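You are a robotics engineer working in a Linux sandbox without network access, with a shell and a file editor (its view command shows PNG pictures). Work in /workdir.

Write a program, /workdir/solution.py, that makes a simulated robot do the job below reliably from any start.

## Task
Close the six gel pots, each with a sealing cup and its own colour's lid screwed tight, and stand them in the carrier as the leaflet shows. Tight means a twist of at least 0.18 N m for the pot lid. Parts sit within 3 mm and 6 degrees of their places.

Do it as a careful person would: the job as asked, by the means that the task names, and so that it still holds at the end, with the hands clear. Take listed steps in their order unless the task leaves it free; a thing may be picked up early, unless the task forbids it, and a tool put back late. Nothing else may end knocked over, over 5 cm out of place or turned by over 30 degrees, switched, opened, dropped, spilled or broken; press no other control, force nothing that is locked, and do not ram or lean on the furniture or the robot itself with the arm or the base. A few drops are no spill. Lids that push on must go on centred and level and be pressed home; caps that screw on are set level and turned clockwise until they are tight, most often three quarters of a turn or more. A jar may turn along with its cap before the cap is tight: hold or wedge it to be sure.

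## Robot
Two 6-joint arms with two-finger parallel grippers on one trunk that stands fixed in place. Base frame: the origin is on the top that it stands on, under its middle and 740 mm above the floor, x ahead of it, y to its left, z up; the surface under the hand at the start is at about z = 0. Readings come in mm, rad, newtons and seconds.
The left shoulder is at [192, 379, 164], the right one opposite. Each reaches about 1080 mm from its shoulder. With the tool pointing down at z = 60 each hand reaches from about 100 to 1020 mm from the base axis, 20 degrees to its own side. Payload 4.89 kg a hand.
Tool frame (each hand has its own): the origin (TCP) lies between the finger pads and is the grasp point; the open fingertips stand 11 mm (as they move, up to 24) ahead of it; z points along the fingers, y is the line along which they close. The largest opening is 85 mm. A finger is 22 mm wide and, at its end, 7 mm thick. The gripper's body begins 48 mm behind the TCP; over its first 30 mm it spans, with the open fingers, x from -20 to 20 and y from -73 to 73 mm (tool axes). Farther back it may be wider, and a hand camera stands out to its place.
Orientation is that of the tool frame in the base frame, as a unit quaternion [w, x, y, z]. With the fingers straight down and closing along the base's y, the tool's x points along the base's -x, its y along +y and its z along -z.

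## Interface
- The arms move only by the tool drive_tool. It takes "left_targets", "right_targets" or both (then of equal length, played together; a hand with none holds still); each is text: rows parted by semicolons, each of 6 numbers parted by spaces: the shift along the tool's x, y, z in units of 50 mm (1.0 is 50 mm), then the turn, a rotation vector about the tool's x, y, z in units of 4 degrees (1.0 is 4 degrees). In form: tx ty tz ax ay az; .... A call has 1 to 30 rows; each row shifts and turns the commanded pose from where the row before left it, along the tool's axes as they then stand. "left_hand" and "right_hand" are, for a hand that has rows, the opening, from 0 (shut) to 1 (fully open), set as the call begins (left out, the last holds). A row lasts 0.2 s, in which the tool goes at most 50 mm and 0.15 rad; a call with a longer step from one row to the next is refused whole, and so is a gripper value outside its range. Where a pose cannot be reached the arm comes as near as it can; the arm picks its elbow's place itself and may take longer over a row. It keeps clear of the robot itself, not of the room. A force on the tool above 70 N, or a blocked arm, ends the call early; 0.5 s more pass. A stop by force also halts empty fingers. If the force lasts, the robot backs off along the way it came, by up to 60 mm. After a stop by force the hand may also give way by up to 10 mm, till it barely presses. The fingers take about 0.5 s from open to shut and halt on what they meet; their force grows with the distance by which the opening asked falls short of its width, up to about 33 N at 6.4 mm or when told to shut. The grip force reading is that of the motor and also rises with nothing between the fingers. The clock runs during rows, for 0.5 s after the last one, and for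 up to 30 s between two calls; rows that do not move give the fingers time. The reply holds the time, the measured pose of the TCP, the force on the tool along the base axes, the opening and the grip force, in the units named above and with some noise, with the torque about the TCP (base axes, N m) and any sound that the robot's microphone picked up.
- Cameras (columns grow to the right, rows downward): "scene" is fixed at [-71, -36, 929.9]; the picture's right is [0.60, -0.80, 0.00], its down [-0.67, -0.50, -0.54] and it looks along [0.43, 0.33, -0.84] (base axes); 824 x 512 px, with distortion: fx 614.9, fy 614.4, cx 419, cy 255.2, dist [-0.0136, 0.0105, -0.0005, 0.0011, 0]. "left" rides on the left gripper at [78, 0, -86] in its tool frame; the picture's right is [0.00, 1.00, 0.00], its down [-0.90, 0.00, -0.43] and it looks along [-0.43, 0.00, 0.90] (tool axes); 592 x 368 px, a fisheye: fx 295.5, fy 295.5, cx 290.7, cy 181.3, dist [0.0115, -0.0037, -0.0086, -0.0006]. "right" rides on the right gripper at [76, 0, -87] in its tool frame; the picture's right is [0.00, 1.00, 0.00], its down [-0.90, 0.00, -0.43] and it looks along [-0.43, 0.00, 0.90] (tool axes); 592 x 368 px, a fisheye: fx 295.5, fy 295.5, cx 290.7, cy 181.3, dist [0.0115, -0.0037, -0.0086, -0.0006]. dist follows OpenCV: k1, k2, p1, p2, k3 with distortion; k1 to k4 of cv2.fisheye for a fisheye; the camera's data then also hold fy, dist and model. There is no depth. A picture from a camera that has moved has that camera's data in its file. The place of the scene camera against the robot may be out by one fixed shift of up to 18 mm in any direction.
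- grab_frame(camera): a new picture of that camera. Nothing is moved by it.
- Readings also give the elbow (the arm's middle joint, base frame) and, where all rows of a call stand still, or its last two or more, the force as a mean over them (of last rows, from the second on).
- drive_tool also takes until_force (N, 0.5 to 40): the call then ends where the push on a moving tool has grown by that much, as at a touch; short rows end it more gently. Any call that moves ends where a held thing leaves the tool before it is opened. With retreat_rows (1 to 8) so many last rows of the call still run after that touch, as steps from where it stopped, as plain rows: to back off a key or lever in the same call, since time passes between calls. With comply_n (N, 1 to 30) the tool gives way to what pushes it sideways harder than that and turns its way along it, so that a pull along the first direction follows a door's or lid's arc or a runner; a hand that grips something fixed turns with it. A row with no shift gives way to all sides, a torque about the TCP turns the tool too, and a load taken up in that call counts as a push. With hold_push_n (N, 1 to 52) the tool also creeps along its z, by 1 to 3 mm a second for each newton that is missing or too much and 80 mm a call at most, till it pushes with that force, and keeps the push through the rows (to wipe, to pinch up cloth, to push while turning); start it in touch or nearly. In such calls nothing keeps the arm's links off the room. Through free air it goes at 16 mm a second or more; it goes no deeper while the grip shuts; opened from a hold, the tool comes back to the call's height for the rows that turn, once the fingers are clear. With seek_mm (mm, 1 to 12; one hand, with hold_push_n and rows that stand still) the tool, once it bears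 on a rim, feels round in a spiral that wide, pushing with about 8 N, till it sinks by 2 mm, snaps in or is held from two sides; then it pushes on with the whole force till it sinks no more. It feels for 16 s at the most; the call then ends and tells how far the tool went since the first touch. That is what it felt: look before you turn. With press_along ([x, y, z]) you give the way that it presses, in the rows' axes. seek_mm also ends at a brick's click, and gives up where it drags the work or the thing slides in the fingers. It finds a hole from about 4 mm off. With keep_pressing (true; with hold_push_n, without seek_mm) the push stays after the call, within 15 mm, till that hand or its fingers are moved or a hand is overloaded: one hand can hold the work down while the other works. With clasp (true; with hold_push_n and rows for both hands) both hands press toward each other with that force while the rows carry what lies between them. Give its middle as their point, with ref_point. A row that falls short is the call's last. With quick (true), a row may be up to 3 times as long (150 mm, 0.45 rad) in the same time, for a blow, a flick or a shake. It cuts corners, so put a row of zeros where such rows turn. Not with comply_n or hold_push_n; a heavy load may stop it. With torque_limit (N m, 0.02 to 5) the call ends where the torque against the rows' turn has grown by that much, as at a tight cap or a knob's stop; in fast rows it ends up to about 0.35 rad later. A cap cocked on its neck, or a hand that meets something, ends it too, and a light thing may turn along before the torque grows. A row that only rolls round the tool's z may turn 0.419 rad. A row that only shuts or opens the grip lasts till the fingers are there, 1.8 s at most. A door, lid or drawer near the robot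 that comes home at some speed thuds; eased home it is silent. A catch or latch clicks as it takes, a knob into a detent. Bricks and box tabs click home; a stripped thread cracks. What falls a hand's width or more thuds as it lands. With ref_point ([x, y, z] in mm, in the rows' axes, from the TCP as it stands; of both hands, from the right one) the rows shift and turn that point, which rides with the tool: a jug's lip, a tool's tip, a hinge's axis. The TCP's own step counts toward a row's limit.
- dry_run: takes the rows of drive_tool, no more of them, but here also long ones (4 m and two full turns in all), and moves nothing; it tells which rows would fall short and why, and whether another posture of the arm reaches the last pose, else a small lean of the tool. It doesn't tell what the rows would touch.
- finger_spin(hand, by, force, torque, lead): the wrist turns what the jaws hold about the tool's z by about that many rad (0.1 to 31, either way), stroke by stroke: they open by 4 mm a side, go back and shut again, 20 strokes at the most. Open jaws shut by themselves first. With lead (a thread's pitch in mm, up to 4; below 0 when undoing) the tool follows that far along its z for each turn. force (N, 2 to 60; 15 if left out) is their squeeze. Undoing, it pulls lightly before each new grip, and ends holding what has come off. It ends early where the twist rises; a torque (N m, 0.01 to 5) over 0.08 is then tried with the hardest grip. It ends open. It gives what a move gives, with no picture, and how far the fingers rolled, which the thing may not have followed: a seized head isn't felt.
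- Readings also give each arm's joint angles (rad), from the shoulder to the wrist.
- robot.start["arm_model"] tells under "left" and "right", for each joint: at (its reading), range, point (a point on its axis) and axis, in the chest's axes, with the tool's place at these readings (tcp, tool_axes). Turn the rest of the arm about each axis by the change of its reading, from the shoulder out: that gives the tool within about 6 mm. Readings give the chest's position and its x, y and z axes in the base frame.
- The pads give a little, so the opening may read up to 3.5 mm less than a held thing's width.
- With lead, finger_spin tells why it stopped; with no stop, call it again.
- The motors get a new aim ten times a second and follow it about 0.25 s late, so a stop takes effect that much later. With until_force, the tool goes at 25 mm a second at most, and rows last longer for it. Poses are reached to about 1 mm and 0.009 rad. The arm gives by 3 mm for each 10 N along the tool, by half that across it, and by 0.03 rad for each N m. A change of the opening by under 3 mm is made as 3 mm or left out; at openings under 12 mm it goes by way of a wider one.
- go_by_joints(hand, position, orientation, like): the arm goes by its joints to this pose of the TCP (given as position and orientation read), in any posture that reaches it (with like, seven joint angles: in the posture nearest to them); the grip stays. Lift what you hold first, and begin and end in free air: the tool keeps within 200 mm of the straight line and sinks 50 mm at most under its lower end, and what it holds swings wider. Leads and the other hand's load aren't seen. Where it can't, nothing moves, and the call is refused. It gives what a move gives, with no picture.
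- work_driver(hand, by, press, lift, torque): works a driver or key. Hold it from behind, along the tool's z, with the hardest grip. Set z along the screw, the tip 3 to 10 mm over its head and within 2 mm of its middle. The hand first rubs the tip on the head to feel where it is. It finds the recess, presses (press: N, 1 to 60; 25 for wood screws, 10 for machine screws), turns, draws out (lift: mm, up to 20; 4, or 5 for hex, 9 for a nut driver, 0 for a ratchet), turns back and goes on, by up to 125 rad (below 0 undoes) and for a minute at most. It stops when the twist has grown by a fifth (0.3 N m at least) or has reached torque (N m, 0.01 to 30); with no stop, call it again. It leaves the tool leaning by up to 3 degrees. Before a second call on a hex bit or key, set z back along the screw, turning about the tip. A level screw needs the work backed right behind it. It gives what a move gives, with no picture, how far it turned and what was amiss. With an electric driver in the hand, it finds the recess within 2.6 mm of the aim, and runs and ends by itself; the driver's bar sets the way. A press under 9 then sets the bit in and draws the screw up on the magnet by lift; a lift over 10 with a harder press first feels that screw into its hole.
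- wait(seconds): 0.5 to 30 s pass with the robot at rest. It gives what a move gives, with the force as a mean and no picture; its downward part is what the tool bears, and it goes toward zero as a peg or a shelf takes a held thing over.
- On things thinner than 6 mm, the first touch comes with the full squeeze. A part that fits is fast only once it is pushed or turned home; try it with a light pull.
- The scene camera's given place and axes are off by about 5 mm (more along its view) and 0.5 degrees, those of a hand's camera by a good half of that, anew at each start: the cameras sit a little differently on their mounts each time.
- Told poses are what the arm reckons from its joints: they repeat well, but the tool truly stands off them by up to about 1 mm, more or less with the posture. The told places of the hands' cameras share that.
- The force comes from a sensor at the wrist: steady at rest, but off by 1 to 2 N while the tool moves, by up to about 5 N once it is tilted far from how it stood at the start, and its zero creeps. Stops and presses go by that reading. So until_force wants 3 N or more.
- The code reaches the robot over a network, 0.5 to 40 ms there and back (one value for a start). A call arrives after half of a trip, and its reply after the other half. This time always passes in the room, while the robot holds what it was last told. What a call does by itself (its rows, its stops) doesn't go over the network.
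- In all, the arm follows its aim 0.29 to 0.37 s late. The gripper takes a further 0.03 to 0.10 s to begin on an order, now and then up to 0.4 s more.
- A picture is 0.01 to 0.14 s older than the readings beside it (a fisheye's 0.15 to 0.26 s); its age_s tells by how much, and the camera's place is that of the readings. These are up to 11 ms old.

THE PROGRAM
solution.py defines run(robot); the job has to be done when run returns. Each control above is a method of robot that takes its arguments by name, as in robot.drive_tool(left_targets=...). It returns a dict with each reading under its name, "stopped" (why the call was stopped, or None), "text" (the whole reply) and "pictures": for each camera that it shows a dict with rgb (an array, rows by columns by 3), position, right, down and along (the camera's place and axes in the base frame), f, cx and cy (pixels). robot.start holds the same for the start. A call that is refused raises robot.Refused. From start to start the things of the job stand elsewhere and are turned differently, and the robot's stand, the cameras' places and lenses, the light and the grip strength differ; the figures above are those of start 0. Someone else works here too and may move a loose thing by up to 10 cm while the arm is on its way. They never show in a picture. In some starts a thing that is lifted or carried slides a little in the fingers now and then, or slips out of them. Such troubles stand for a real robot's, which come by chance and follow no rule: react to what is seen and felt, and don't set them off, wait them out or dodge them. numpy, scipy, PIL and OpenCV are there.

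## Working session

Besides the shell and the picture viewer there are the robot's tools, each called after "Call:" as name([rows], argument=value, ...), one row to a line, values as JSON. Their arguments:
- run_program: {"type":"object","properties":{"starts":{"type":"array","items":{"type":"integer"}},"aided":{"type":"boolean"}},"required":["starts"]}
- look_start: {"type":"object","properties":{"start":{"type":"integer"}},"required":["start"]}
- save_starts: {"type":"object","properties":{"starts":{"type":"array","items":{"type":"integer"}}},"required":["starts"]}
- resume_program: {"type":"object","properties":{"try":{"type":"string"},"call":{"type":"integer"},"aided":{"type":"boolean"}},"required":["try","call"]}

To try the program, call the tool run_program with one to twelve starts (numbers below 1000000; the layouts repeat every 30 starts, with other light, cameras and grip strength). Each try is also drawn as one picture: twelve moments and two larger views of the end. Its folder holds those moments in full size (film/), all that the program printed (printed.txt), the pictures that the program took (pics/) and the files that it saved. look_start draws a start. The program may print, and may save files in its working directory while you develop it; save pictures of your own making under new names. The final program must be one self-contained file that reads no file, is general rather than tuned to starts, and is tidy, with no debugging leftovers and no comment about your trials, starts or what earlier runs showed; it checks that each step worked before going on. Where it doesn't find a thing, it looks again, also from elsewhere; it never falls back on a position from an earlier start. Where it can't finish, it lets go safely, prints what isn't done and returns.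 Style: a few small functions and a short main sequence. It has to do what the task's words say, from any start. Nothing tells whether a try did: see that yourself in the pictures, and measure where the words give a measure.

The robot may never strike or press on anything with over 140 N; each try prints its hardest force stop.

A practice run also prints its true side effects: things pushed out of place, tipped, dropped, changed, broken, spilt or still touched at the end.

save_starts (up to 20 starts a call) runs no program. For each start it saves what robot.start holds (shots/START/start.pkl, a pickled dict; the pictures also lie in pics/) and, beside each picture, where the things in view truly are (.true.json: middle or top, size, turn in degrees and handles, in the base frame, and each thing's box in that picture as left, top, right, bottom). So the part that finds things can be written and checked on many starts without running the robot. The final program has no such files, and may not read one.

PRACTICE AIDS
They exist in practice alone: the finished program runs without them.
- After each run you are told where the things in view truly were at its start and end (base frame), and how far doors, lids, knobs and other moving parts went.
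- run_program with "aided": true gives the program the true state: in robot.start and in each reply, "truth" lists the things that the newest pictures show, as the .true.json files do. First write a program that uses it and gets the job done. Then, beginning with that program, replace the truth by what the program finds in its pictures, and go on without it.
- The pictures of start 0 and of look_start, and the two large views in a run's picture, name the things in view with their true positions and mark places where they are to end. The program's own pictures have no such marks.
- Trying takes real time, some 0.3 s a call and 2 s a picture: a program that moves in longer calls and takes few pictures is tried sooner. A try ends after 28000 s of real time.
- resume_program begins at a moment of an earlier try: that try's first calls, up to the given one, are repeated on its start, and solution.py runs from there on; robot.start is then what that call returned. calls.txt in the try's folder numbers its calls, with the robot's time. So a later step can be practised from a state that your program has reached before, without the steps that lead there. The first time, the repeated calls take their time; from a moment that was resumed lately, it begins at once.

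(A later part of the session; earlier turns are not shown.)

```bash
cd /workdir && sed -n 1,520p solution.py
```

```text
"""Stand six gel pots in their carrier, press a sealing cup into each and screw its lid tight.

The left arm does the work, guided by its hand camera. Lengths are in mm and angles in rad.
A pose is (x, y, z, yaw, lean about x, lean about y) in the base frame; a part's pose is that of its foot.
"""
from contextlib import suppress
from dataclasses import dataclass, field
from itertools import permutations

import cv2
import numpy as np
from scipy.ndimage import gaussian_filter1d, maximum_filter
from scipy.optimize import least_squares
from scipy.spatial.transform import Rotation


@dataclass(frozen=True)
class Kind:
    name: str
    radius: float
    height: float
    seat: float  # of its foot over the floor of the carrier's hole, when it is home
    caught: float  # if it stops higher than this over its seat, it rests on the rim
    tip_height: float  # of the fingertips over its foot, when gripped
    squeeze: float  # the opening asked for the grip


POT = Kind("pot", radius=25.0, height=36.0, seat=0.0, caught=5.5, tip_height=14.0, squeeze=0.0)
CUP = Kind("cup", radius=23.0, height=8.0, seat=29.0, caught=6.7, tip_height=4.0, squeeze=42.5)
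LID = Kind("lid", radius=26.0, height=13.0, seat=27.5, caught=5.8, tip_height=3.0, squeeze=0.0)
STACK = (POT, CUP, LID)  # in the leaflet's order

# Circles of the pot, as radius and height.
POT_MOUTH, POT_RIM, POT_GEL = (21.0, 36.0), (22.8, 36.0), (22.7, 24.0)
CUP_RECESS, HOLE_RADIUS, LID_PITCH = 19.0, 26.2, 3.0
MAT_TOP, CARRIER_TOP, HOLE_FLOOR = 8.0, 24.0, 14.0
CARRIER_HALF, LABEL_HALF, LABEL_X, HOLE_XS, PITCH = (87.0, 122.0), (8.0, 30.0), -74.0, (46.0, -32.0), 78.0

# Hue ranges in degrees, and the weights of red, green and blue that set a colour off from what lies around it.
HUES = {"lime": (60, 130), "plum": (245, 315), "peach": (-25, 14)}
TINTS = {"lime": (-0.65, 1.15, -0.5), "plum": (0.0, -1.0, 1.0), "peach": (1.0, -1.8, 0.8)}
WOOD = np.array([0.7, 0.0, -0.7])

WORK_X, WORK_Y = (100.0, 720.0), (-290.0, 900.0)
TRAVEL_HEIGHT, LANE_X = 106.0, 465.0
LEVEL = 0.06  # the greatest tilt that counts as none
WRIST_SPAN, TWIST_STEP = 2.7, 0.14
PATIENCE = 20  # setbacks in a row

UP = np.array([0.0, 0.0, 1.0])
FINGERS_DOWN = np.diag([-1.0, 1.0, -1.0])
STILL = np.zeros(6)


class Setback(Exception):
    """A step didn't work this time."""


class Unfinished(Exception):
    """A step can't be done."""


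# ---------------------------------------------------------------- geometry

def turn(vector):
    return Rotation.from_rotvec(vector).as_matrix()


def wrap(angle):
    return (angle + np.pi) % (2 * np.pi) - np.pi


def pose(point, yaw=0.0, lean=(0.0, 0.0)):
    return np.array([*point, yaw, *lean], float)


def frame_of(p):
    return turn([p[4], p[5], 0.0]) @ turn(p[3] * UP)


def tool_axes(p):
    return frame_of(p) @ FINGERS_DOWN


def placed(p, local):
    return p[:3] + np.asarray(local) @ frame_of(p).T


def shifted(p, shift):
    """The pose moved along its own axes."""
    return np.r_[placed(p, shift), p[3:]]


def raised(p, height):
    return np.r_[p[:3] + height * UP, p[3:]]


def lean_to(normal):
    axis = np.cross(UP, normal)
    size = np.linalg.norm(axis)
    return axis[:2] * np.arctan2(size, normal[2]) / max(size, 1e-9)


def tilt_of(p):
    return np.hypot(p[4], p[5])


def aloft(p):
    """Whether a part in this pose is off the work top, or propped up steeply."""
    return p[2] > MAT_TOP + 7 or tilt_of(p) > 0.42


def apart(a, b):
    return np.hypot(a[0] - b[0], a[1] - b[1])


def tip_length(gap):
    """How far the fingertips stand ahead of the TCP at this opening."""
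    return np.interp(gap, [0, 15, 30, 46, 50, 60, 70, 85], [24.2, 24.6, 23.8, 22.0, 21.2, 19.3, 16.5, 11.1])


# ---------------------------------------------------------------- vision

class Camera:
    """What all pictures share: the error of the camera's mount and its colour cast."""

    def __init__(self):
        self.mount = np.zeros(6)
        self.gains = np.ones(3, np.float32)


class View:
    """One picture of the hand camera."""

    def __init__(self, camera, picture, hand_pose, gap):
        self.camera, self.picture = camera, picture
        self.rgb = cv2.GaussianBlur(picture["rgb"].astype(np.float32), (0, 0), 0.6)
        self.told_axes = np.array([picture[name] for name in ("right", "down", "along")], float)
        self.free = self.clear_of_fingers(hand_pose, gap) * (self.rgb.max(2) > 8)

    def clear_of_fingers(self, hand_pose, gap):
        free = np.pad(np.ones(np.subtract(self.rgb.shape[:2], 6), np.float32), 3)
        tip, half = tip_length(gap), gap / 2
        pad = [(x, y, z) for x in (-13, 13) for y in (half - 1.5, half + 11) for z in (tip + 2, tip - 50)]
        profile = ((half + 2, tip - 40), (half + 22, tip - 38), (half, -60), (75, -60))
        links = [(x, y, z) for x in (-20, 20) for y, z in profile]
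        for corners in (pad, links):
            for side in (-1, 1):
                outline = self.pixels(hand_pose[:3] + np.multiply(corners, (1, side, 1)) @ tool_axes(hand_pose).T)
                cv2.fillConvexPoly(free, cv2.convexHull(outline.astype(np.int32)), 0.0)
        return free

    def eye(self):
        return self.picture["position"] + self.camera.mount[:3] @ self.told_axes

    def pixels(self, points):
        local = (points - self.eye()) @ (turn(self.camera.mount[3:]) @ self.told_axes).T
        off_axis = np.hypot(local[..., 0], local[..., 1]) + 1e-9
        angle = np.arctan2(off_axis, local[..., 2])
        bent = angle * np.polyval([*self.picture["dist"][::-1], 1.0], np.minimum(angle, 1.3) ** 2)
        scale = self.picture["f"] * bent / off_axis
        return local[..., :2] * scale[..., None] + (self.picture["cx"], self.picture["cy"])

    def sample(self, points):
        """The colours at a table of points, and which of them are in sight."""
        at = self.pixels(points).astype(np.float32)
        rgb = cv2.remap(self.rgb, at, None, cv2.INTER_LINEAR)
        return rgb * self.camera.gains, cv2.remap(self.free, at, None, cv2.INTER_NEAREST) > 0

    def sees(self, point):
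        return self.sample(point + 15 * np.array([[(1, 0, 0), (-1, 0, 0), (0, 1, 0), (0, -1, 0)]]))[1].all()


# An outline is a table of edge points. Its columns: the place, the outward direction, the colour weights that
# fall off outward, and the radius and height of a circle that the line of sight has to pass:
# inside of it, or outside where the radius is below zero.

def circle(radius, height, contrast, window=(np.inf, 0.0)):
    angles = np.linspace(0, 2 * np.pi, 60, endpoint=False)
    outward = np.c_[np.cos(angles), np.sin(angles), 0 * angles]
    return np.c_[radius * outward + height * UP, outward, np.tile([*contrast, *window], (len(angles), 1))]


def rectangle(centre, half, contrast, step):
    rows = []
    for outward in np.array([(1, 0, 0), (0, 1, 0), (-1, 0, 0), (0, -1, 0)]):
        along = np.cross(UP, outward)
        depth, width = np.abs(outward[:2]) @ half, np.abs(along[:2]) @ half - 3
        for offset in np.linspace(-width, width, int(2 * width / step) + 1):
            rows.append([*(centre + depth * outward + offset * along), *outward, *contrast, np.inf, 0.0])
    return np.array(rows)


def part_outline(kind, colour, gleam=0.4):
    if kind is CUP:
        return np.vstack([circle(CUP.radius, CUP.height, (0.0, 0.3, 0.7)),
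                          circle(CUP_RECESS, CUP.height, (-0.3, -0.4, -0.3))])
    if kind is LID:
        return np.vstack([circle(LID.radius, height, TINTS[colour], (-LID.radius, LID.height - height))
                          for height in (0.0, LID.height)])
    contrast = np.add(TINTS[colour], gleam)
    return np.vstack([circle(*POT_MOUTH, contrast, POT_GEL), circle(*POT_GEL, contrast, POT_MOUTH)])


def carrier_outline(colours):
    labels = [rectangle((LABEL_X, PITCH * (i - 1), 0.7), LABEL_HALF, TINTS[colour], 3)
              for i, colour in enumerate(colours)]
    return np.vstack([rectangle((0, 0, 0), CARRIER_HALF, WOOD, 5), *labels])


def top_outline(stage, colour):
    """What shows, from the robot's side, at a hole that holds so many parts. The origin is the hole's floor."""
    if stage == 0:
        return circle(HOLE_RADIUS, CARRIER_TOP - HOLE_FLOOR - 2, (-0.5, -0.4, -0.1))
    kind = STACK[stage - 1]
    if kind is POT:
        rim = circle(*POT_RIM, -WOOD)
        return rim[rim[:, 0] > -2]
    outline = part_outline(kind, colour)
    outline[:, [2, 10]] += kind.seat
    return outline


def in_window(view, outline, p):
    eye = (view.eye() - p[:3]) @ frame_of(p)
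    crossing = eye + (outline[:, :3] - eye) * ((outline[:, 10] - eye[2]) / (outline[:, 2] - eye[2]))[:, None]
    return np.hypot(crossing[:, 0], crossing[:, 1]) * np.sign(outline[:, 9]) < outline[:, 9]


def slide_onto(views, outline, start, reach, heights=(0.0,)):
    """The start pose, shifted to where the outline has the most contrast, and that contrast."""
    steps = np.linspace(-reach, reach, 2 * int(reach / 1.8) + 1)
    shifts = np.array([(x, y, z) for x in steps for y in steps for z in heights])
    score = np.zeros(len(shifts))
    for view in views:
        rows = outline[in_window(view, outline, start)][::2]
        if len(rows) == 0:
            continue
        points, outward = placed(start, rows[:, :3]) + shifts[:, None], rows[:, 3:6] @ frame_of(start).T
        (inner, free_in), (outer, free_out) = view.sample(points - 1.3 * outward), view.sample(points + 1.3 * outward)
        fall = np.einsum("ijk,jk->ij", inner - outer, rows[:, 6:9]) / ((inner + outer) @ np.ones(3) / 3 + 10)
        score += (np.clip(fall, -0.05, 0.15) * (free_in & free_out)).sum(1)
    return np.r_[start[:3] + shifts[score.argmax()], start[3:]], score.max()


def find_edges(view, outline, p, reach):
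    """Search across the outline: which points have an edge, its pixel and normal, and how many are in sight."""
    points, outward = placed(p, outline[:, :3]), outline[:, 3:6] @ frame_of(p).T
    steps = np.arange(-reach - 0.5, reach + 0.6, 0.25)
    rgb, free = view.sample(points[:, None] + outward[:, None] * steps[:, None])
    in_sight = free.all(1) & in_window(view, outline, p)
    fall = -4 * gaussian_filter1d((rgb * outline[:, None, 6:9]).sum(2), 1.2, axis=1, order=1, mode="nearest")
    peaks = (fall[:, 1:-1] > fall[:, :-2]) & (fall[:, 1:-1] >= fall[:, 2:])
    best = 1 + np.argmax(peaks * fall[:, 1:-1] * (1 - 0.5 * (steps[1:-1] / steps[-1]) ** 2), axis=1)
    before, peak, after = (fall[np.arange(len(best)), best + i] for i in (-1, 0, 1))
    found = in_sight & (peak > before) & (peak >= after) & (peak > 0.025 * rgb.mean((1, 2)))
    offset = steps[best] + 0.125 * (before - after) / np.minimum(before - 2 * peak + after, -1e-6)
    edge = (points + outward * offset[:, None])[found]
    seen = view.pixels(edge)
    along = view.pixels(edge + np.cross(frame_of(p)[:, 2], outward[found])) - seen
    return found, seen, along[:, ::-1] * (1, -1) / np.linalg.norm(along, axis=1, keepdims=True), in_sight.sum()


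def fit(views, outline, start, spread, reaches=(3.0, 2.0, 1.25), mount_spread=STILL, slack=0.9):
    """Lay the outline on its edges in all views; the spreads tell how far pose and camera mount may give.

    Returns the pose and the share of the outline in sight that lies on an edge.
    """
    camera = views[0].camera
    first, spreads = np.r_[start, camera.mount], np.r_[spread, mount_spread]
    basis = np.diag(spreads)[spreads > 0]
    amounts = np.zeros(len(basis))

    def misses(trial):
        p, camera.mount = np.split(first + trial @ basis, 2)
        points = placed(p, outline[:, :3])
        return np.concatenate([((view.pixels(points[found]) - seen) * normal).sum(1)
                               for view, (found, seen, normal, _) in zip(views, edges)])

    for reach in reaches:
        edges = [find_edges(view, outline, start + amounts @ basis[:, :6], reach) for view in views]
        amounts = least_squares(lambda trial: np.r_[misses(trial), trial], amounts,
                                loss="soft_l1", f_scale=0.25 * reach, ftol=1e-4).x
    in_sight = max(sum(edge[3] for edge in edges), 30)
    return start + amounts @ basis[:, :6], np.sum(np.abs(misses(amounts)) < slack) / in_sight


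@dataclass
class Part:
    kind: Kind
    colour: str
    pose: np.ndarray

    def __str__(self):
        return f"{self.colour} {self.kind.name}"


@dataclass
class Carrier:
    pose: np.ndarray
    colours: list  # of the labels, along the carrier's y
    found_at: np.ndarray  # its pose before any work was done in it

    def hole(self, row, colour):
        return placed(self.pose, (HOLE_XS[row], PITCH * (self.colours.index(colour) - 1), HOLE_FLOOR - CARRIER_TOP))

    def distance(self, points):
        """From its outline, seen from above; below zero inside."""
        beyond = np.abs((points - self.pose[:3]) @ frame_of(self.pose))[..., :2] - CARRIER_HALF
        return np.linalg.norm(np.maximum(beyond, 0), axis=-1) + np.minimum(beyond.max(-1), 0)

    def room(self, points):
        """How far these points are from it or, above its top, from what may stand in its holes."""
        holes = [self.hole(row, colour) for row in (0, 1) for colour in self.colours]
        gaps = [np.linalg.norm((points - hole)[..., :2], axis=-1) - HOLE_RADIUS for hole in holes]
        return np.where(points[..., 2] > CARRIER_TOP - 3, np.min(gaps, axis=0), self.distance(points))


class Plan:
    """The views laid together on the work top: maps of where each colour is, and of how pale it is."""

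    CELL = 2.0

    def __init__(self, views, height):
        xs, ys = np.meshgrid(np.arange(*WORK_X, self.CELL), np.arange(*WORK_Y, self.CELL), indexing="ij")
        self.points = np.dstack([xs, ys, np.full_like(xs, height)])
        total, sums = 1e-9, 0.0
        for view in views:
            rgb, free = view.sample(self.points)
            hue, saturation, _ = cv2.split(cv2.cvtColor(rgb, cv2.COLOR_RGB2HSV))
            layers = [((hue - low) % 360 < high - low) & (saturation > 0.2) for low, high in HUES.values()]
            glare = rgb.min(2) > 190
            weight = free * np.where(glare, 0.1, 1.0) * (100 / np.linalg.norm(self.points - view.eye(), axis=2)) ** 6
            layers += [np.log(rgb.min(2) + 10), *np.moveaxis(rgb, 2, 0)]
            total, sums = total + weight, sums + weight * np.array(layers)
        self.seen = total > 1e-5
        self.maps = dict(zip([*HUES, "white", "red", "green", "blue"], (sums / total).astype(np.float32)))

    def grey(self):
        """The colour of the mat, as the greater part of what is dull in the picture."""
        rgb = np.stack([self.maps[name][self.seen] for name in ("red", "green", "blue")], 1)
        return np.median(rgb[rgb.min(1) > 0.72 * rgb.max(1)], axis=0)

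    def mean_round(self, name, inner, outer):
        cells = np.arange(-20, 21) * self.CELL
        radius = np.hypot(cells[:, None], cells)
        ring = ((radius >= inner) & (radius < outer)).astype(np.float32)
        seen = self.seen.astype(np.float32)
        return cv2.filter2D(self.maps[name] * seen, -1, ring) / (cv2.filter2D(seen, -1, ring) + 0.05 * ring.sum())

    def discs(self, name, strictness=1.0):
        score = (self.mean_round(name, 0, 21) - self.mean_round(name, 29, 35)) * self.seen
        least = strictness * (0.47 if name in HUES else 0.17)
        return self.points[(score == maximum_filter(score, 15)) & (score > least)]

    def labels(self, colour):
        mask = cv2.morphologyEx((self.maps[colour] > 0.4).astype(np.uint8), cv2.MORPH_CLOSE, np.ones((3, 3)))
        for contour in cv2.findContours(mask, cv2.RETR_EXTERNAL, cv2.CHAIN_APPROX_SIMPLE)[0]:
            (column, row), size, _ = cv2.minAreaRect(contour)
            if np.all(np.abs(np.sort(size) * self.CELL - np.multiply(LABEL_HALF, 2)) < 12):
                yield colour, self.points[round(row), round(column)]


def find_carrier(views):
    """The carrier, from its row of three coloured labels and its outline; None if it isn't seen."""
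    plan = Plan(views, CARRIER_TOP)
    labels = [label for colour in HUES for label in plan.labels(colour)]
    best, best_share = None, 0.5
    for first, middle, last in permutations(labels, 3):
        span = last[1] - first[1]
        colours = [first[0], middle[0], last[0]]
        in_a_row = abs(np.hypot(*span[:2]) - 2 * PITCH) < 15 and apart(first[1] + span / 2, middle[1]) < 10
        if in_a_row and len(set(colours)) == 3:
            start = shifted(pose(middle[1], np.arctan2(-span[0], span[1])), (-LABEL_X, 0, 0))
            p, share = fit(views, carrier_outline(colours), start, (20, 20, 0, 0.2, 0, 0), (8, 5, 3, 2), slack=2.5)
            if share > best_share:
                best, best_share = Carrier(p, colours, p), share
    return best


def measure(views, kind, colour, near):
    """The pose of a part that rests about here, and how well its outline fits.

    It stands level on the mat or on the table, or tilted over the mat's edge or another part.
    """
    outline, face = part_outline(kind, colour), kind.height * UP
    slope = 0.36 if kind is CUP else 0.23
    leans = ((slope, 0), (-slope, 0), (0, slope), (0, -slope))
    rests = [(MAT_TOP, (0, 0)), (0.0, (0, 0)), *((6.0, lean) for lean in leans)]
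    best, best_share, best_merit = None, 0.0, -1.0
    for height, lean in rests:
        start, _ = slide_onto(views, outline, shifted(pose(np.r_[near[:2], height] + face, 0.0, lean), -face), 9.0)
        spread = (10, 10, 1.0, 0, 0.1, 0.1) if any(lean) else (10, 10, 0.3, 0, 0, 0)
        p, share = fit(views, outline, start, spread, (3, 2, 1.25))
        merit = share - (0.1 if any(lean) else 0.0)
        if merit > best_merit:
            best, best_share, best_merit = p, share, merit
        if share > 0.88 or height == 0 and best_share < 0.3:
            break
    eased, share = fit(views, outline, best, (5, 5, 3, 0, 0.1, 0.1), (2, 1.25))
    if tilt_of(eased) > 1.7 * LEVEL and share > best_share:
        best, best_share = eased, share
    if tilt_of(best) < LEVEL and not aloft(best):
        best = pose((*placed(best, face)[:2], MAT_TOP * (best[2] > MAT_TOP / 2)))
    return best, best_share


def measure_fallen(views, kind, colour, near):
    """The same for a part that may lie steeply or high up, somewhere along the line of sight to this point."""
    outline, face = part_outline(kind, colour), kind.height * UP
    ray = np.mean([view.eye() for view in views], axis=0) - near
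    points = [near + ray * (kind.height + height - near[2]) / ray[2] for height in (14, 26, 38, 50)]
    leans = [(0, 0)] + [(tilt * np.cos(way), tilt * np.sin(way))
                        for tilt in (0.3, 0.6, 0.9) for way in np.arange(0, 6.2, 0.26 / tilt)]
    starts = [slide_onto(views, outline, shifted(pose(point, 0.0, lean), -face), 11.0, (-4, 0, 4))
              for point in points for lean in leans]
    starts.sort(key=lambda start: -start[1])
    fits = [fit(views, outline, start, (5, 5, 5, 0, 0.2, 0.2), slack=1.6) for start, _ in starts[:4]]
    return max(fits, key=lambda found: found[1])


def lettering(views, p):
    """How clearly a pale line of print runs across the middle of the face, as on a lid."""
    strips = np.array([[(x, y, LID.height) for x in np.linspace(-11, 11, 12)] for y in (-7, -3, -1.5, 0, 1.5, 3, 7)])
    points = np.concatenate([placed(np.r_[p[:3], yaw, p[4:]], strips) for yaw in np.arange(0, np.pi, 0.15)])
    paler = []
    for view in views:
        rgb, _ = view.sample(points)
        pale = np.median(rgb.min(2) / (rgb.max(2) + 1), axis=1).reshape(-1, len(strips))
        paler.append(pale[:, 1:-1].max(1) - pale[:, [0, -1]].max(1))
    return np.median(paler, axis=0).max()


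def identify(views, kinds, colour, point, method=measure, least=0.58):
    """The upright part that makes this patch of colour, or None."""
    views = [view for view in views if view.sees(point)]
    views = sorted(views, key=lambda view: np.linalg.norm(view.eye() - point))[:3]
    for kind in kinds if views else ():
        p, share = method(views, kind, colour, point)
        if share > least and (kind is not LID or share + 3 * lettering(views, p) > 1.1):
            return Part(kind, colour, p)
    return None


def none_at(point, parts):
    return all(apart(point, part.pose) > 35 for part in parts)


def find_parts(views, carrier, around=(0.0, 0.0), radius=np.inf):
    """The loose parts in sight that aren't in the carrier."""
    plan = Plan(views, 18.0)
    parts = []
    for colour in (*HUES, "white"):
        for point in plan.discs(colour):
            if apart(point, around) < radius and carrier.distance(point) > 0 and none_at(point, parts):
                parts += filter(None, [identify(views, (LID, POT) if colour in HUES else (CUP,), colour, point)])
    return parts


# ---------------------------------------------------------------- motion

@dataclass
class Load:
    """A part in the fingers."""
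    part: Part
    offset: np.ndarray  # of its foot from the TCP, in the hand's upright axes
    lean: np.ndarray  # of the tool, at which the part is level


class Hand:
    """One arm with its gripper and camera, its load and its latest readings."""

    def __init__(self, robot, side):
        self.robot, self.side, self.camera, self.load = robot, side, Camera(), None
        self.base = np.array(robot.start["arm_model"][side]["point"][0][:2], float) + robot.start["chest position"][:2]
        self.read(robot.start)

    def read(self, reply):
        def reading(name):
            return np.array(reply[f"{self.side}_{name}"], float)

        self.stopped = reply.get("stopped") or ""
        self.gap, self.force, self.joints = float(reading("finger_gap")), reading("ft_force"), reading("joint angles")
        axes = Rotation.from_quat(np.roll(reading("orientation"), -1)).as_matrix()
        lean = lean_to(-axes[:, 2])
        upright = turn([*lean, 0.0]).T @ axes @ FINGERS_DOWN
        wound = self.joints[-1] - self.joints[0]
        self.pose = pose(reading("position"), wound + wrap(np.arctan2(upright[1, 0], upright[0, 0]) - wound), lean)

    def holds(self, kind):
        return max(2 * kind.radius - 4, kind.squeeze + 1) < self.gap < 2 * kind.radius + 3

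    def polar(self, point):
        """Distance and bearing of a point from the arm's base."""
        x, y = point[:2] - self.base
        return np.hypot(x, y), np.arctan2(y, x)

    def at_polar(self, distance, bearing):
        return self.base + distance * np.array([np.cos(bearing), np.sin(bearing)])

    def inward(self):
        return (self.base - self.pose[:2]) / apart(self.base, self.pose)

    def between(self, a, b, shares):
        """Poses from a to b, on a way that bends round the arm's base."""
        return [np.r_[self.at_polar(*np.multiply(self.polar(a), 1 - share) + np.multiply(self.polar(b), share)),
                      (a + share * (b - a))[2:]] for share in shares]

    def rows(self, stops, step, swing=0.14):
        """Steps in the tool's own axes that lead through these poses."""
        rows, last = [], self.pose
        for stop in stops:
            eighths = np.diff(self.between(last, stop, np.linspace(0, 1, 9)), axis=0)
            length = 8 * np.linalg.norm(eighths[:, :3], axis=1).max()
            angle = abs(stop[3] - last[3]) + np.linalg.norm(stop[4:] - last[4:])
            way = self.between(last, stop, np.linspace(0, 1, 2 + int(max(length / step, angle / swing))))
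            for a, b in zip(way, way[1:]):
                back = tool_axes(a).T
                rows.append(np.r_[back @ (b[:3] - a[:3]), Rotation.from_matrix(back @ tool_axes(b)).as_rotvec()])
            last = stop
```

```bash
cd /workdir && sed -n 520,1046p solution.py
```

```text
            last = stop
        return rows

    def targets(self, rows):
        units = np.repeat([50.0, np.radians(4)], 3)
        return {f"{self.side}_targets": "; ".join(" ".join(f"{value:.5f}" for value in row / units) for row in rows)}

    def drive(self, rows, gap=None, **options):
        if gap is not None:
            options[f"{self.side}_hand"] = gap / 85
        for first in range(0, len(rows), 30):
            self.read(self.robot.drive_tool(**self.targets(rows[first:first + 30]), **options))
            if self.stopped:
                break

    def move(self, *stops, gap=None, step=40.0):
        self.drive(self.rows(stops, step) + [STILL], gap)
        if self.load and not self.holds(self.load.part.kind):
            raise Setback(f"the {self.load.part} slipped out of the fingers")
        if self.stopped and np.linalg.norm(self.pose[:3] - stops[-1][:3]) > 5:
            raise Setback(f"the arm {self.stopped}")

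    def feel(self, goal, force=4.0, step=2.0):
        """Move slowly to the goal, or as far as a touch."""
        self.drive(self.rows([goal], step), until_force=force)

    def nudge(self, shift):
        """Shift the commanded pose, which under load isn't the measured one."""
        self.drive([np.r_[shift @ tool_axes(self.pose), 0, 0, 0], STILL, STILL])

    def press(self, force, rest):
        """Bear down till the reading is this much over rest, making up for the arm's bending outward under the load."""
        for _ in range(10):
            felt = self.force - rest
            if felt[2] > force - 2 or self.stopped and felt[2] > 3:
                break
            down = np.clip((force - felt[2]) / 3.3, 1.0, 3.5)
            self.nudge(np.r_[0.15 * felt[:2] + 0.17 * down * self.inward(), -down])

    def set_gap(self, gap):
        self.drive([STILL], gap)

    def back_off(self, distance=45.0):
        self.move(shifted(self.pose, (0, 0, 12)), shifted(self.pose, (0, 0, distance)), step=15.0)

    def travel(self, goal, gap=None):
        """Go to the goal over the tops of the parts, keeping to the robot's side of the leaflet."""
        stops = [raised(p, max(TRAVEL_HEIGHT - p[2], 0)) for p in (self.pose, goal)]
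        if apart(*stops) > 130:
            stops[1:1] = [np.r_[LANE_X, stop[1:]] for stop in stops if stop[0] > LANE_X]
        self.move(*stops, goal, gap=gap)

    def reaches(self, *stops):
        return "fall short" not in self.robot.dry_run(**self.targets(self.rows(stops, 110.0, 0.6)))["text"]

    def look(self):
        reply = self.robot.grab_frame(camera=self.side)
        return View(self.camera, reply["pictures"][self.side], self.pose, self.gap)

    def look_from(self, p, gap=None):
        self.travel(p, gap)
        return self.look()


# ---------------------------------------------------------------- finding and taking parts

@dataclass
class Place:
    """A hole of the carrier and how many parts of the stack are home in it."""
    row: int
    colour: str
    stage: int = 0

    def __str__(self):
        return f"{self.colour} place of the {('far', 'near')[self.row]} row"


@dataclass
class Bench:
    """The working hand and what is known of the things on the work top."""
    hand: Hand
    places: list
    carrier: Carrier = None
    calibrated: bool = False
    parts: list = field(default_factory=list)
    failed_grips: list = field(default_factory=list)
    setbacks: int = 0

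    def elsewhere(self, distance):
        """A shift for the viewpoints, so that each new try sees things differently."""
        angle = 2.4 * self.setbacks
        return distance * min(self.setbacks / 2, 1) * np.array([0.5 * np.cos(angle), np.sin(angle)])


def look_around(bench):
    """Pictures of the whole work top."""
    places = [(430, 640), (300, 640), (430, 330), (310, 220), (430, -20), (290, -20)]
    if bench.hand.pose[1] < 300:
        places.reverse()
    bench.hand.travel(raised(bench.hand.pose, max(200 - bench.hand.pose[2], 0)))
    return [bench.hand.look_from(pose((*place + bench.elsewhere(70), 280.0))) for place in places]


def locate_carrier(bench):
    views = look_around(bench)
    camera, grey = bench.hand.camera, Plan(views, MAT_TOP).grey()
    camera.gains = camera.gains * grey.mean() / grey
    carrier = find_carrier(views)
    if carrier is None:
        raise Setback("the carrier isn't to be seen")
    bench.carrier = carrier
    return views


def calibrate(bench):
    """Find the carrier, the error of the camera's mount from views with the wrist turned both ways, and the parts."""
    hand = bench.hand
    hand.camera.mount = np.zeros(6)
    around, carrier = locate_carrier(bench), bench.carrier
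    views = [hand.look_from(pose((*carrier.pose[:2] + (dx, dy), z), np.radians(yaw))) for dx, dy, z, yaw in
             ((30, 0, 150, 0), (5, -30, 150, -90), (5, 0, 90, -90), (-5, 0, 90, 0), (5, 0, 90, 90), (5, 30, 150, 90))]
    carrier.pose, share = fit(views, carrier_outline(carrier.colours), carrier.pose, (20, 20, 0, 0.2, 0, 0),
                              (8, 5, 3, 2, 1.25), mount_spread=(4, 4, 6, 0.01, 0.01, 0.01))
    carrier.found_at = carrier.pose
    if share < 0.7:
        raise Setback("the views of the carrier don't agree")
    bench.parts, bench.calibrated = find_parts(around, carrier), True


def needs_lean(hand, point):
    return hand.polar(point)[0] < 265


def leaning_out(point, bearing, angle):
    """A pose whose wrist leans away from the arm's base: so the arm reaches what lies close to it."""
    return pose(point, bearing, angle * np.array([-np.sin(bearing), np.cos(bearing)]))


def viewpoints(bench, p):
    """Poses from which the camera sees a part at a slant from either side and, if it is aloft, from above."""
    hand = bench.hand
    distance, bearing = hand.polar(p)
    if needs_lean(hand, p):
        centre = shifted(leaning_out((*p[:2], 30.0), bearing, 0.45), (0, 0, 120))
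    else:
        centre = pose((*hand.at_polar(max(distance - 45, 275), bearing), 150.0))
        centre[0] = min(centre[0], LANE_X + 50)
    across = np.array([-np.sin(bearing), np.cos(bearing)])
    poses = [np.r_[centre[:2] + (side + bench.elsewhere(25)[1]) * across, centre[2:]] for side in (45, -45)]
    if aloft(p):
        poses.append(pose((min(p[0] + 80, LANE_X + 55), p[1], 150.0)))
    return poses


def is_home(bench, part):
    face, stage = placed(part.pose, part.kind.height * UP), STACK.index(part.kind)
    holes = [bench.carrier.hole(place.row, place.colour) for place in bench.places if place.stage > stage]
    return any(np.linalg.norm(hole + (part.kind.seat + part.kind.height) * UP - face) < 7.5 for hole in holes)


def find_fallen(bench, views, kind, colours, around, radius):
    """Such parts as lie on or against other things, the carrier included. A pot's outline is too vague for that."""
    if kind is POT:
        return []
    plan = Plan(views, 18.0)
    parts = [identify(views, [kind], colour, point, measure_fallen, 0.8)
             for colour in colours for point in plan.discs(colour, 0.8) if apart(point, around) < radius]
    return [part for part in parts if part and aloft(part.pose) and not is_home(bench, part)]


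def outdated(part, found):
    """Whether a new find takes this part's place, rather than lying on it."""
    return not none_at(part.pose, [new for new in found if aloft(part.pose) or not aloft(new.pose)])


def inspect(bench, guess):
    """Look closely where a part was last seen; returns it as it is now, and the views."""
    views = [bench.hand.look_from(p, gap=85) for p in viewpoints(bench, guess.pose)]
    found = find_fallen(bench, views, guess.kind, [guess.colour], guess.pose, 115) if aloft(guess.pose) else []
    found += [part for part in find_parts(views, bench.carrier, guess.pose, 115) if none_at(part.pose, found)]
    bench.parts = found + [part for part in bench.parts if part is not guess and not outdated(part, found)]
    for part in found:
        if str(part) == str(guess) and apart(part.pose, guess.pose) < 25:
            return part, views
    raise Setback(f"the {guess} isn't where it was")


def room_at(bench, points, ignore=None):
    """How far these points are from the nearest other thing, seen from above."""
    gaps = [np.linalg.norm(points[..., :2] - part.pose[:2], axis=-1) - part.kind.radius
            for part in bench.parts if part is not ignore]
    return np.min([bench.carrier.room(points), *gaps], axis=0)


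def opening_for(kind):
    return 2 * kind.radius + 11


def grip_pose(part, attitude):
    """Where the TCP holds this part, with the tool turned and leaning like the given pose."""
    kind, slant = part.kind, tilt_of(attitude)
    floor = MAT_TOP if part.pose[2] > MAT_TOP / 4 else 0.0
    bite = min(kind.height - kind.tip_height, 8.0)
    contact = placed(part.pose, (0, 0, kind.tip_height + bite))
    sideways = np.clip(50 * (attitude - part.pose)[4:] @ frame_of(attitude)[:2, 1], -5, 5) if slant > LEVEL else 0.0
    bite = min(bite, (contact[2] - floor - 1.5 - (11 - sideways) * np.sin(slant)) / np.cos(slant))
    return shifted(np.r_[contact, attitude[3:]], (-sideways, 0, tip_length(2 * kind.radius) - bite))


def failed_grips_at(bench, part):
    return [attitude for attitude in bench.failed_grips if apart(attitude, part.pose) < 30]


def plan_grip(bench, part):
    """The turn and lean of the tool that leave the fingers the most room and haven't failed before."""
    hand, half = bench.hand, opening_for(part.kind) / 2 + 8
    corners = np.array([(x, y, 0) for x in (-11, 0, 11) for y in (-half, half)])
    best_lean, slope_weight = (part.pose[4:], 100) if aloft(part.pose) else (np.zeros(2), 35)

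    def cost(attitude):
        room = room_at(bench, placed(attitude, corners), part).min()
        slope = abs(frame_of(attitude)[:2, 1] @ frame_of(part.pose)[:2, 2])
        slant = np.linalg.norm(attitude[4:] - best_lean)
        likeness = sum(max(0.7 - abs(attitude[3] - failed[3]), 0) for failed in failed_grips_at(bench, part))
        return max(12 - room, 0) + slope_weight * slope + 2 * abs(attitude[3]) + 20 * slant + 10 * likeness

    distance, bearing = hand.polar(part.pose)
    angles = (0.0, 0.22, -0.22, 0.45, -0.45) if best_lean.any() else (0.0,)
    attitudes = [leaning_out(part.pose[:3], yaw, angle)
                 for yaw in np.radians(np.arange(-90, 91, 7.5)) for angle in angles if distance > 245]
    attitudes = [p for p in attitudes if placed(p, 200 * UP)[0] < max(LANE_X, p[0]) + 45]  # clear of the leaflet
    if distance < 290:
        attitudes += [leaning_out(part.pose[:3], bearing + swerve, angle)
                      for swerve in np.radians(np.arange(-30, 31, 15)) for angle in np.radians([14, 25, 34])]
    for attitude in sorted(attitudes, key=cost):
        grip = grip_pose(part, attitude)
        if hand.reaches(shifted(grip, (0, 0, 55)), shifted(grip, (0, 0, 25)), grip):
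            return attitude
    bench.failed_grips.append(part.pose)
    raise Setback(f"the {part} is out of reach")


def grasp(bench, part, views, attitude):
    """Check the part once more from just above, then take it and lift it."""
    hand, kind, outline = bench.hand, part.kind, part_outline(part.kind, part.colour)
    last = hand.look_from(shifted(grip_pose(part, attitude), (0, 0, 50)), gap=opening_for(kind))
    if aloft(part.pose):
        measured, agreement = fit([*views, last], outline, part.pose, (3, 3, 3, 0, 0.1, 0.1), slack=1.6)
    else:
        measured, agreement = measure([*views, last], kind, part.colour, part.pose)
    _, share = fit([last], outline, measured, (0.7, 0.7, 0.5, 0, 0, 0), (2, 1.25), slack=1.8)
    if share > 0.5 and agreement > 0.45:
        part.pose = measured
        grip = grip_pose(part, attitude)
        propped = aloft(part.pose) and part.pose[2] < HOLE_FLOOR + CUP.seat - 1  # it may rock, and isn't on a pot's rim
        hand.feel(shifted(grip, (0, 0, 8)), 5.0, 4.0)
        if not hand.stopped:
            hand.feel(shifted(grip, (0, 0, -3.0 if propped else 0.0)), 5.0)
        if hand.pose[2] < grip[2] + 1.5:
            hand.set_gap(kind.squeeze)
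    if not hand.holds(kind):
        bench.failed_grips.append(attitude)
        let_go(hand, kind)
        raise Setback(f"the fingers missed the {part}")
    bench.parts = [other for other in bench.parts if other is not part]
    offset = (part.pose[:3] - hand.pose[:3]) @ frame_of(hand.pose) * (1, 0, 1)
    hand.load = Load(part, offset, np.clip(attitude[4:] - part.pose[4:], -0.55, 0.55))
    hand.back_off()


def let_go(hand, kind, distance=45.0):
    hand.load = None
    hand.set_gap(opening_for(kind))
    hand.back_off(distance)


def free_spot(bench, lean):
    """A clear stretch of mat beside the carrier, near the hand, that leaves room for the wrist at this lean."""
    def cramped(spot):
        return any(needs_lean(bench.hand, placed(pose(spot, 0.0, lean), (-15, 0, up))) for up in (0, 200))

    beside = [(x, side * y, 0) for x in range(-30, 91, 15) for y in range(180, 301, 15) for side in (1, -1)]
    spots = placed(bench.carrier.pose, beside)
    spots = spots[[not cramped(spot) for spot in spots]]
    way = np.linalg.norm(spots[:, :2] - bench.hand.pose[:2] - bench.elsewhere(90), axis=1)
    merit = np.minimum(room_at(bench, spots), 55) - 0.01 * way
    return np.r_[spots[merit.argmax()][:2], MAT_TOP]


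def free_hand(bench):
    """Stand the load level on the mat; if it has slipped out, note where to look for it."""
    hand, load = bench.hand, bench.hand.load
    if load is None:
        return
    if hand.holds(load.part.kind):
        goal = shifted(pose(free_spot(bench, load.lean), np.clip(hand.pose[3], -1.6, 1.6), load.lean), -load.offset)
        hand.travel(raised(goal, 45))
        hand.feel(raised(goal, -10), 4.0, 2.5)
        if hand.pose[2] > goal[2] + 5 and not hand.stopped:
            raise Setback(f"the {load.part} hasn't reached the mat")
    load.part.pose = pose(placed(hand.pose, load.offset))
    bench.parts.append(load.part)
    let_go(hand, load.part.kind)


def pick(bench, kind, colours):
    """Take a loose part of this kind and one of these colours, a fallen one first, so that it sits level."""
    def choice():
        return [part for part in bench.parts if part.kind is kind and part.colour in colours]

    def awkwardness(part):
        aslant = tilt_of(part.pose) > LEVEL or needs_lean(bench.hand, part.pose)
        failures = len(failed_grips_at(bench, part)) // 2
        return failures, not aloft(part.pose), aslant, apart(part.pose, bench.carrier.pose)

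    if not choice():
        bench.hand.set_gap(85)
        views = look_around(bench)
        bench.parts = find_parts(views, bench.carrier)
        if not choice():
            bench.parts += find_fallen(bench, views, kind, colours, bench.carrier.pose, 330)
    if not choice():
        raise Setback(f"no {' or '.join(sorted(colours))} {kind.name} is to be seen")
    part, views = inspect(bench, min(choice(), key=awkwardness))
    attitude = plan_grip(bench, part)
    grasp(bench, part, views, attitude)
    if aloft(part.pose) or max(tilt_of(part.pose), tilt_of(attitude)) > LEVEL:
        raise Setback(f"the {part} has to be stood level and taken afresh")


# ---------------------------------------------------------------- putting together

def check_grip(hand, view):
    """Measure how the load has slid in the fingers. As they centre it, a sideways shift is the camera's own."""
    load, kind = hand.load, hand.load.part.kind
    expected = shifted(hand.pose, load.offset)
    spread = (0.0 if kind is POT else 1.5, 1.5, 2.0, 0, 0, 0)
    outline = part_outline(kind, load.part.colour, gleam=0.0)
    found, share = fit([view], outline, expected, spread, (4, 3, 2, 1.25), slack=1.5)
    slide = (found - expected)[:3] @ frame_of(hand.pose)
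    if share < 0.45 or np.any(np.abs(slide) > (3.5, 3.5, 7.0)):
        raise Setback(f"the {load.part} has slid in the fingers")
    load.offset += slide * (1, 0, 1)
    hand.camera.mount[0] -= slide[1]


def look_at(bench, place):
    """A view of the place, which also tells how the load sits in the fingers and where the carrier stands by now."""
    hand, carrier = bench.hand, bench.carrier
    view = hand.look_from(pose((*carrier.hole(place.row, place.colour)[:2] + (42, 0), TRAVEL_HEIGHT)))
    if hand.load:
        check_grip(hand, view)
    outline = carrier_outline(carrier.colours)
    moved, share = fit([view], outline, carrier.pose, (2, 2, 0, 0.015, 0, 0), (4, 2, 1.25), slack=1.5)
    if share < 0.45:
        locate_carrier(bench)
        raise Setback("the carrier has moved")
    carrier.pose = moved
    return view


def sight(bench, place, stage):
    """Check that the place holds so many parts of the stack. Returns the middle of the topmost, on the hole's floor."""
    view = look_at(bench, place)
    hole = bench.carrier.hole(place.row, place.colour)
    for seen in (3, 2, 0, 1):  # an empty hole's far wall looks like a pot's rim, so it is tried first
        middle, share = fit([view], top_outline(seen, place.colour), pose(hole), (1.5, 1.5, 0, 0, 0, 0), slack=1.5)
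        if share > 0.72 and apart(middle, hole) < 3.5:
            place.stage = min(place.stage, seen)
            if seen == stage:
                return middle[:3]
            break
    raise Setback(f"the {place} doesn't look as it should")


def lower_onto(hand, middle):
    """Lower the load onto its seat. A pot or lid that bears on the rim feels for the way in; a cup would jam."""
    load, kind = hand.load, hand.load.part.kind

    def too_high():
        return placed(hand.pose, load.offset)[2] > middle[2] + kind.seat + kind.caught

    home = shifted(pose(middle + kind.seat * UP), -load.offset)
    for height in (25, 18, 14):
        hand.move(raised(home, height), step=20.0)
    hand.feel(raised(home, -4), 4.0, 1.5)
    if too_high() and kind is not CUP:
        hand.drive([STILL] * 3, hold_push_n=9, seek_mm=4)
    if too_high():
        check_grip(hand, hand.look())  # it may only have slid down in the fingers
    if too_high():
        raise Setback(f"the {load.part} rests on the rim")


def press_cup(hand, middle):
    """Push the cup home with the fingertips on its flange, unless it stands too high to have entered the pot."""
    gap = CUP_RECESS + CUP.radius - 7
    home = pose(middle + (CUP.seat + CUP.height + tip_length(gap)) * UP)
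    hand.move(raised(home, 18), gap=gap)
    hand.move(raised(home, 10))
    rest = hand.force
    hand.feel(raised(home, -3), 3.0, 1.5)
    for force in (20, 33, 42, 50) if hand.pose[2] < home[2] + CUP.caught + 0.5 else ():
        hand.press(force, rest)
        if force > 30 and hand.pose[2] < home[2] + 0.9:
            break
    bend = (hand.force - rest)[2] / 3
    hand.nudge(np.r_[-0.17 * bend * hand.inward(), bend + 15])


def seat_cup(bench, place, middle):
    """Press the cup till it is seen to sit level and home; one that stays cocked is taken back."""
    hand, load = bench.hand, bench.hand.load
    let_go(hand, CUP, 20)
    for _ in range(3):
        press_cup(hand, middle)
        home = pose(middle + CUP.seat * UP)
        view = look_at(bench, place)
        cup, share = fit([view], part_outline(CUP, "white"), home, (3, 3, 3, 0, 0.1, 0.1), (5, 3, 2, 1.25))
        if share > 0.8 and tilt_of(cup) < 0.04 and cup[2] < home[2] + 0.9:
            return
        if share > 0.6:
            middle = np.r_[placed(cup, CUP.height * UP)[:2], middle[2]]
    grip = pose(middle + (CUP.seat + CUP.height + tip_length(2 * CUP.radius)) * UP)
    hand.move(raised(grip, 20), gap=opening_for(CUP))
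    hand.feel(grip)
    hand.set_gap(CUP.squeeze)
    hand.load = load
    raise Setback("the cup sits cocked")


def twist(hand, grip, angle, push, torque, wedge=0.0):
    """Take the lid afresh, bear down and turn it clockwise. True if the twist rose to this torque, in N m."""
    hand.set_gap(opening_for(LID))
    start = pose(grip, min(hand.pose[3] + angle, WRIST_SPAN - hand.joints[0]))
    hand.move(raised(start, 3))
    hand.move(start)
    hand.set_gap(LID.squeeze)
    hand.drive([STILL, STILL])
    if not hand.holds(LID):
        raise Setback("the lid isn't on its pot")
    hand.press(push, hand.force)
    if wedge:
        hand.nudge(np.r_[wedge * hand.inward(), 0.0])
    row = np.array([0, 0, LID_PITCH * TWIST_STEP / (2 * np.pi), 0, 0, TWIST_STEP])
    hand.drive([row] * int(angle / TWIST_STEP), torque_limit=torque)
    return "torque grew" in hand.stopped


def screw_lid(bench, middle):
    """Screw the lid well past tight; bearing down keeps the pot from turning along.

    A lid that binds early is undone and started afresh. The aim is set a little against the carrier's creeping.
    """
    hand, load, creep = bench.hand, bench.hand.load, (bench.carrier.pose - bench.carrier.found_at)[:3]
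    hand.load = None
    grip = middle - np.clip(1.2 * creep, -1.8, 1.8) + (LID.seat + 1.5 + tip_length(2 * LID.radius)) * UP
    for _ in range(4):
        if not twist(hand, grip, 4.2, 9, 0.12):
            break
        hand.move(pose(grip + UP, WRIST_SPAN + 0.25 - hand.joints[0]))
    else:
        raise Unfinished(f"the {load.part} binds")
    for _ in range(3):
        if twist(hand, grip, 4.2, 24, 0.2):
            break
    if not any(twist(hand, grip, 0.9, *effort) for effort in ((26, 0.27), (28, 0.27, 2.5), (28, 0.23, 3.5))):
        raise Unfinished(f"the {load.part} doesn't get tight")
    let_go(hand, LID)


def add_part(bench, stage, places):
    """Fetch the next part of the stack for one of these places, put it home and see that it is."""
    hand, kind = bench.hand, STACK[stage]
    pick(bench, kind, {"white"} if kind is CUP else {place.colour for place in places})
    place = next(place for place in places if hand.load.part.colour in ("white", place.colour))
    middle = sight(bench, place, stage)
    lower_onto(hand, middle)
    if kind is POT:
        let_go(hand, POT)
    elif kind is CUP:
        seat_cup(bench, place, middle)
    else:
        screw_lid(bench, middle)
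    place.stage += 1
    sight(bench, place, place.stage)


def assemble(bench):
    """All pots, then all cups, then all lids. After a setback the hand is freed and the step is tried afresh."""
    for _ in range(10 * PATIENCE):
        stage = min(place.stage for place in bench.places)
        if stage == len(STACK):
            return
        try:
            free_hand(bench)
            if not bench.calibrated:
                calibrate(bench)
            add_part(bench, stage, [place for place in bench.places if place.stage == stage])
            bench.setbacks = 0
        except (Setback, bench.hand.robot.Refused) as setback:
            bench.setbacks += 1
            if bench.setbacks == PATIENCE:
                raise Unfinished(setback) from None


def withdraw(bench):
    """Put down whatever is held and lift the hand clear."""
    hand = bench.hand
    for _ in range(3):
        with suppress(Setback, hand.robot.Refused):
            free_hand(bench)
            hand.set_gap(min(hand.gap + 11, 85))
            return hand.travel(pose((400.0, 300.0, 220.0)))


def run(robot):
    bench = Bench(Hand(robot, "left"), [Place(row, colour) for colour in HUES for row in (0, 1)])
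    try:
        Hand(robot, "right").move(pose((380.0, -440.0, 330.0)), pose((200.0, -780.0, 380.0), -1.2))
        assemble(bench)
    except (Setback, Unfinished, robot.Refused) as trouble:
        print("Stopped:", trouble)
    withdraw(bench)
    for place in bench.places:
        if place.stage < len(STACK):
            print(f"Not done: the {place} lacks its", ", ".join(kind.name for kind in STACK[place.stage:]))
```

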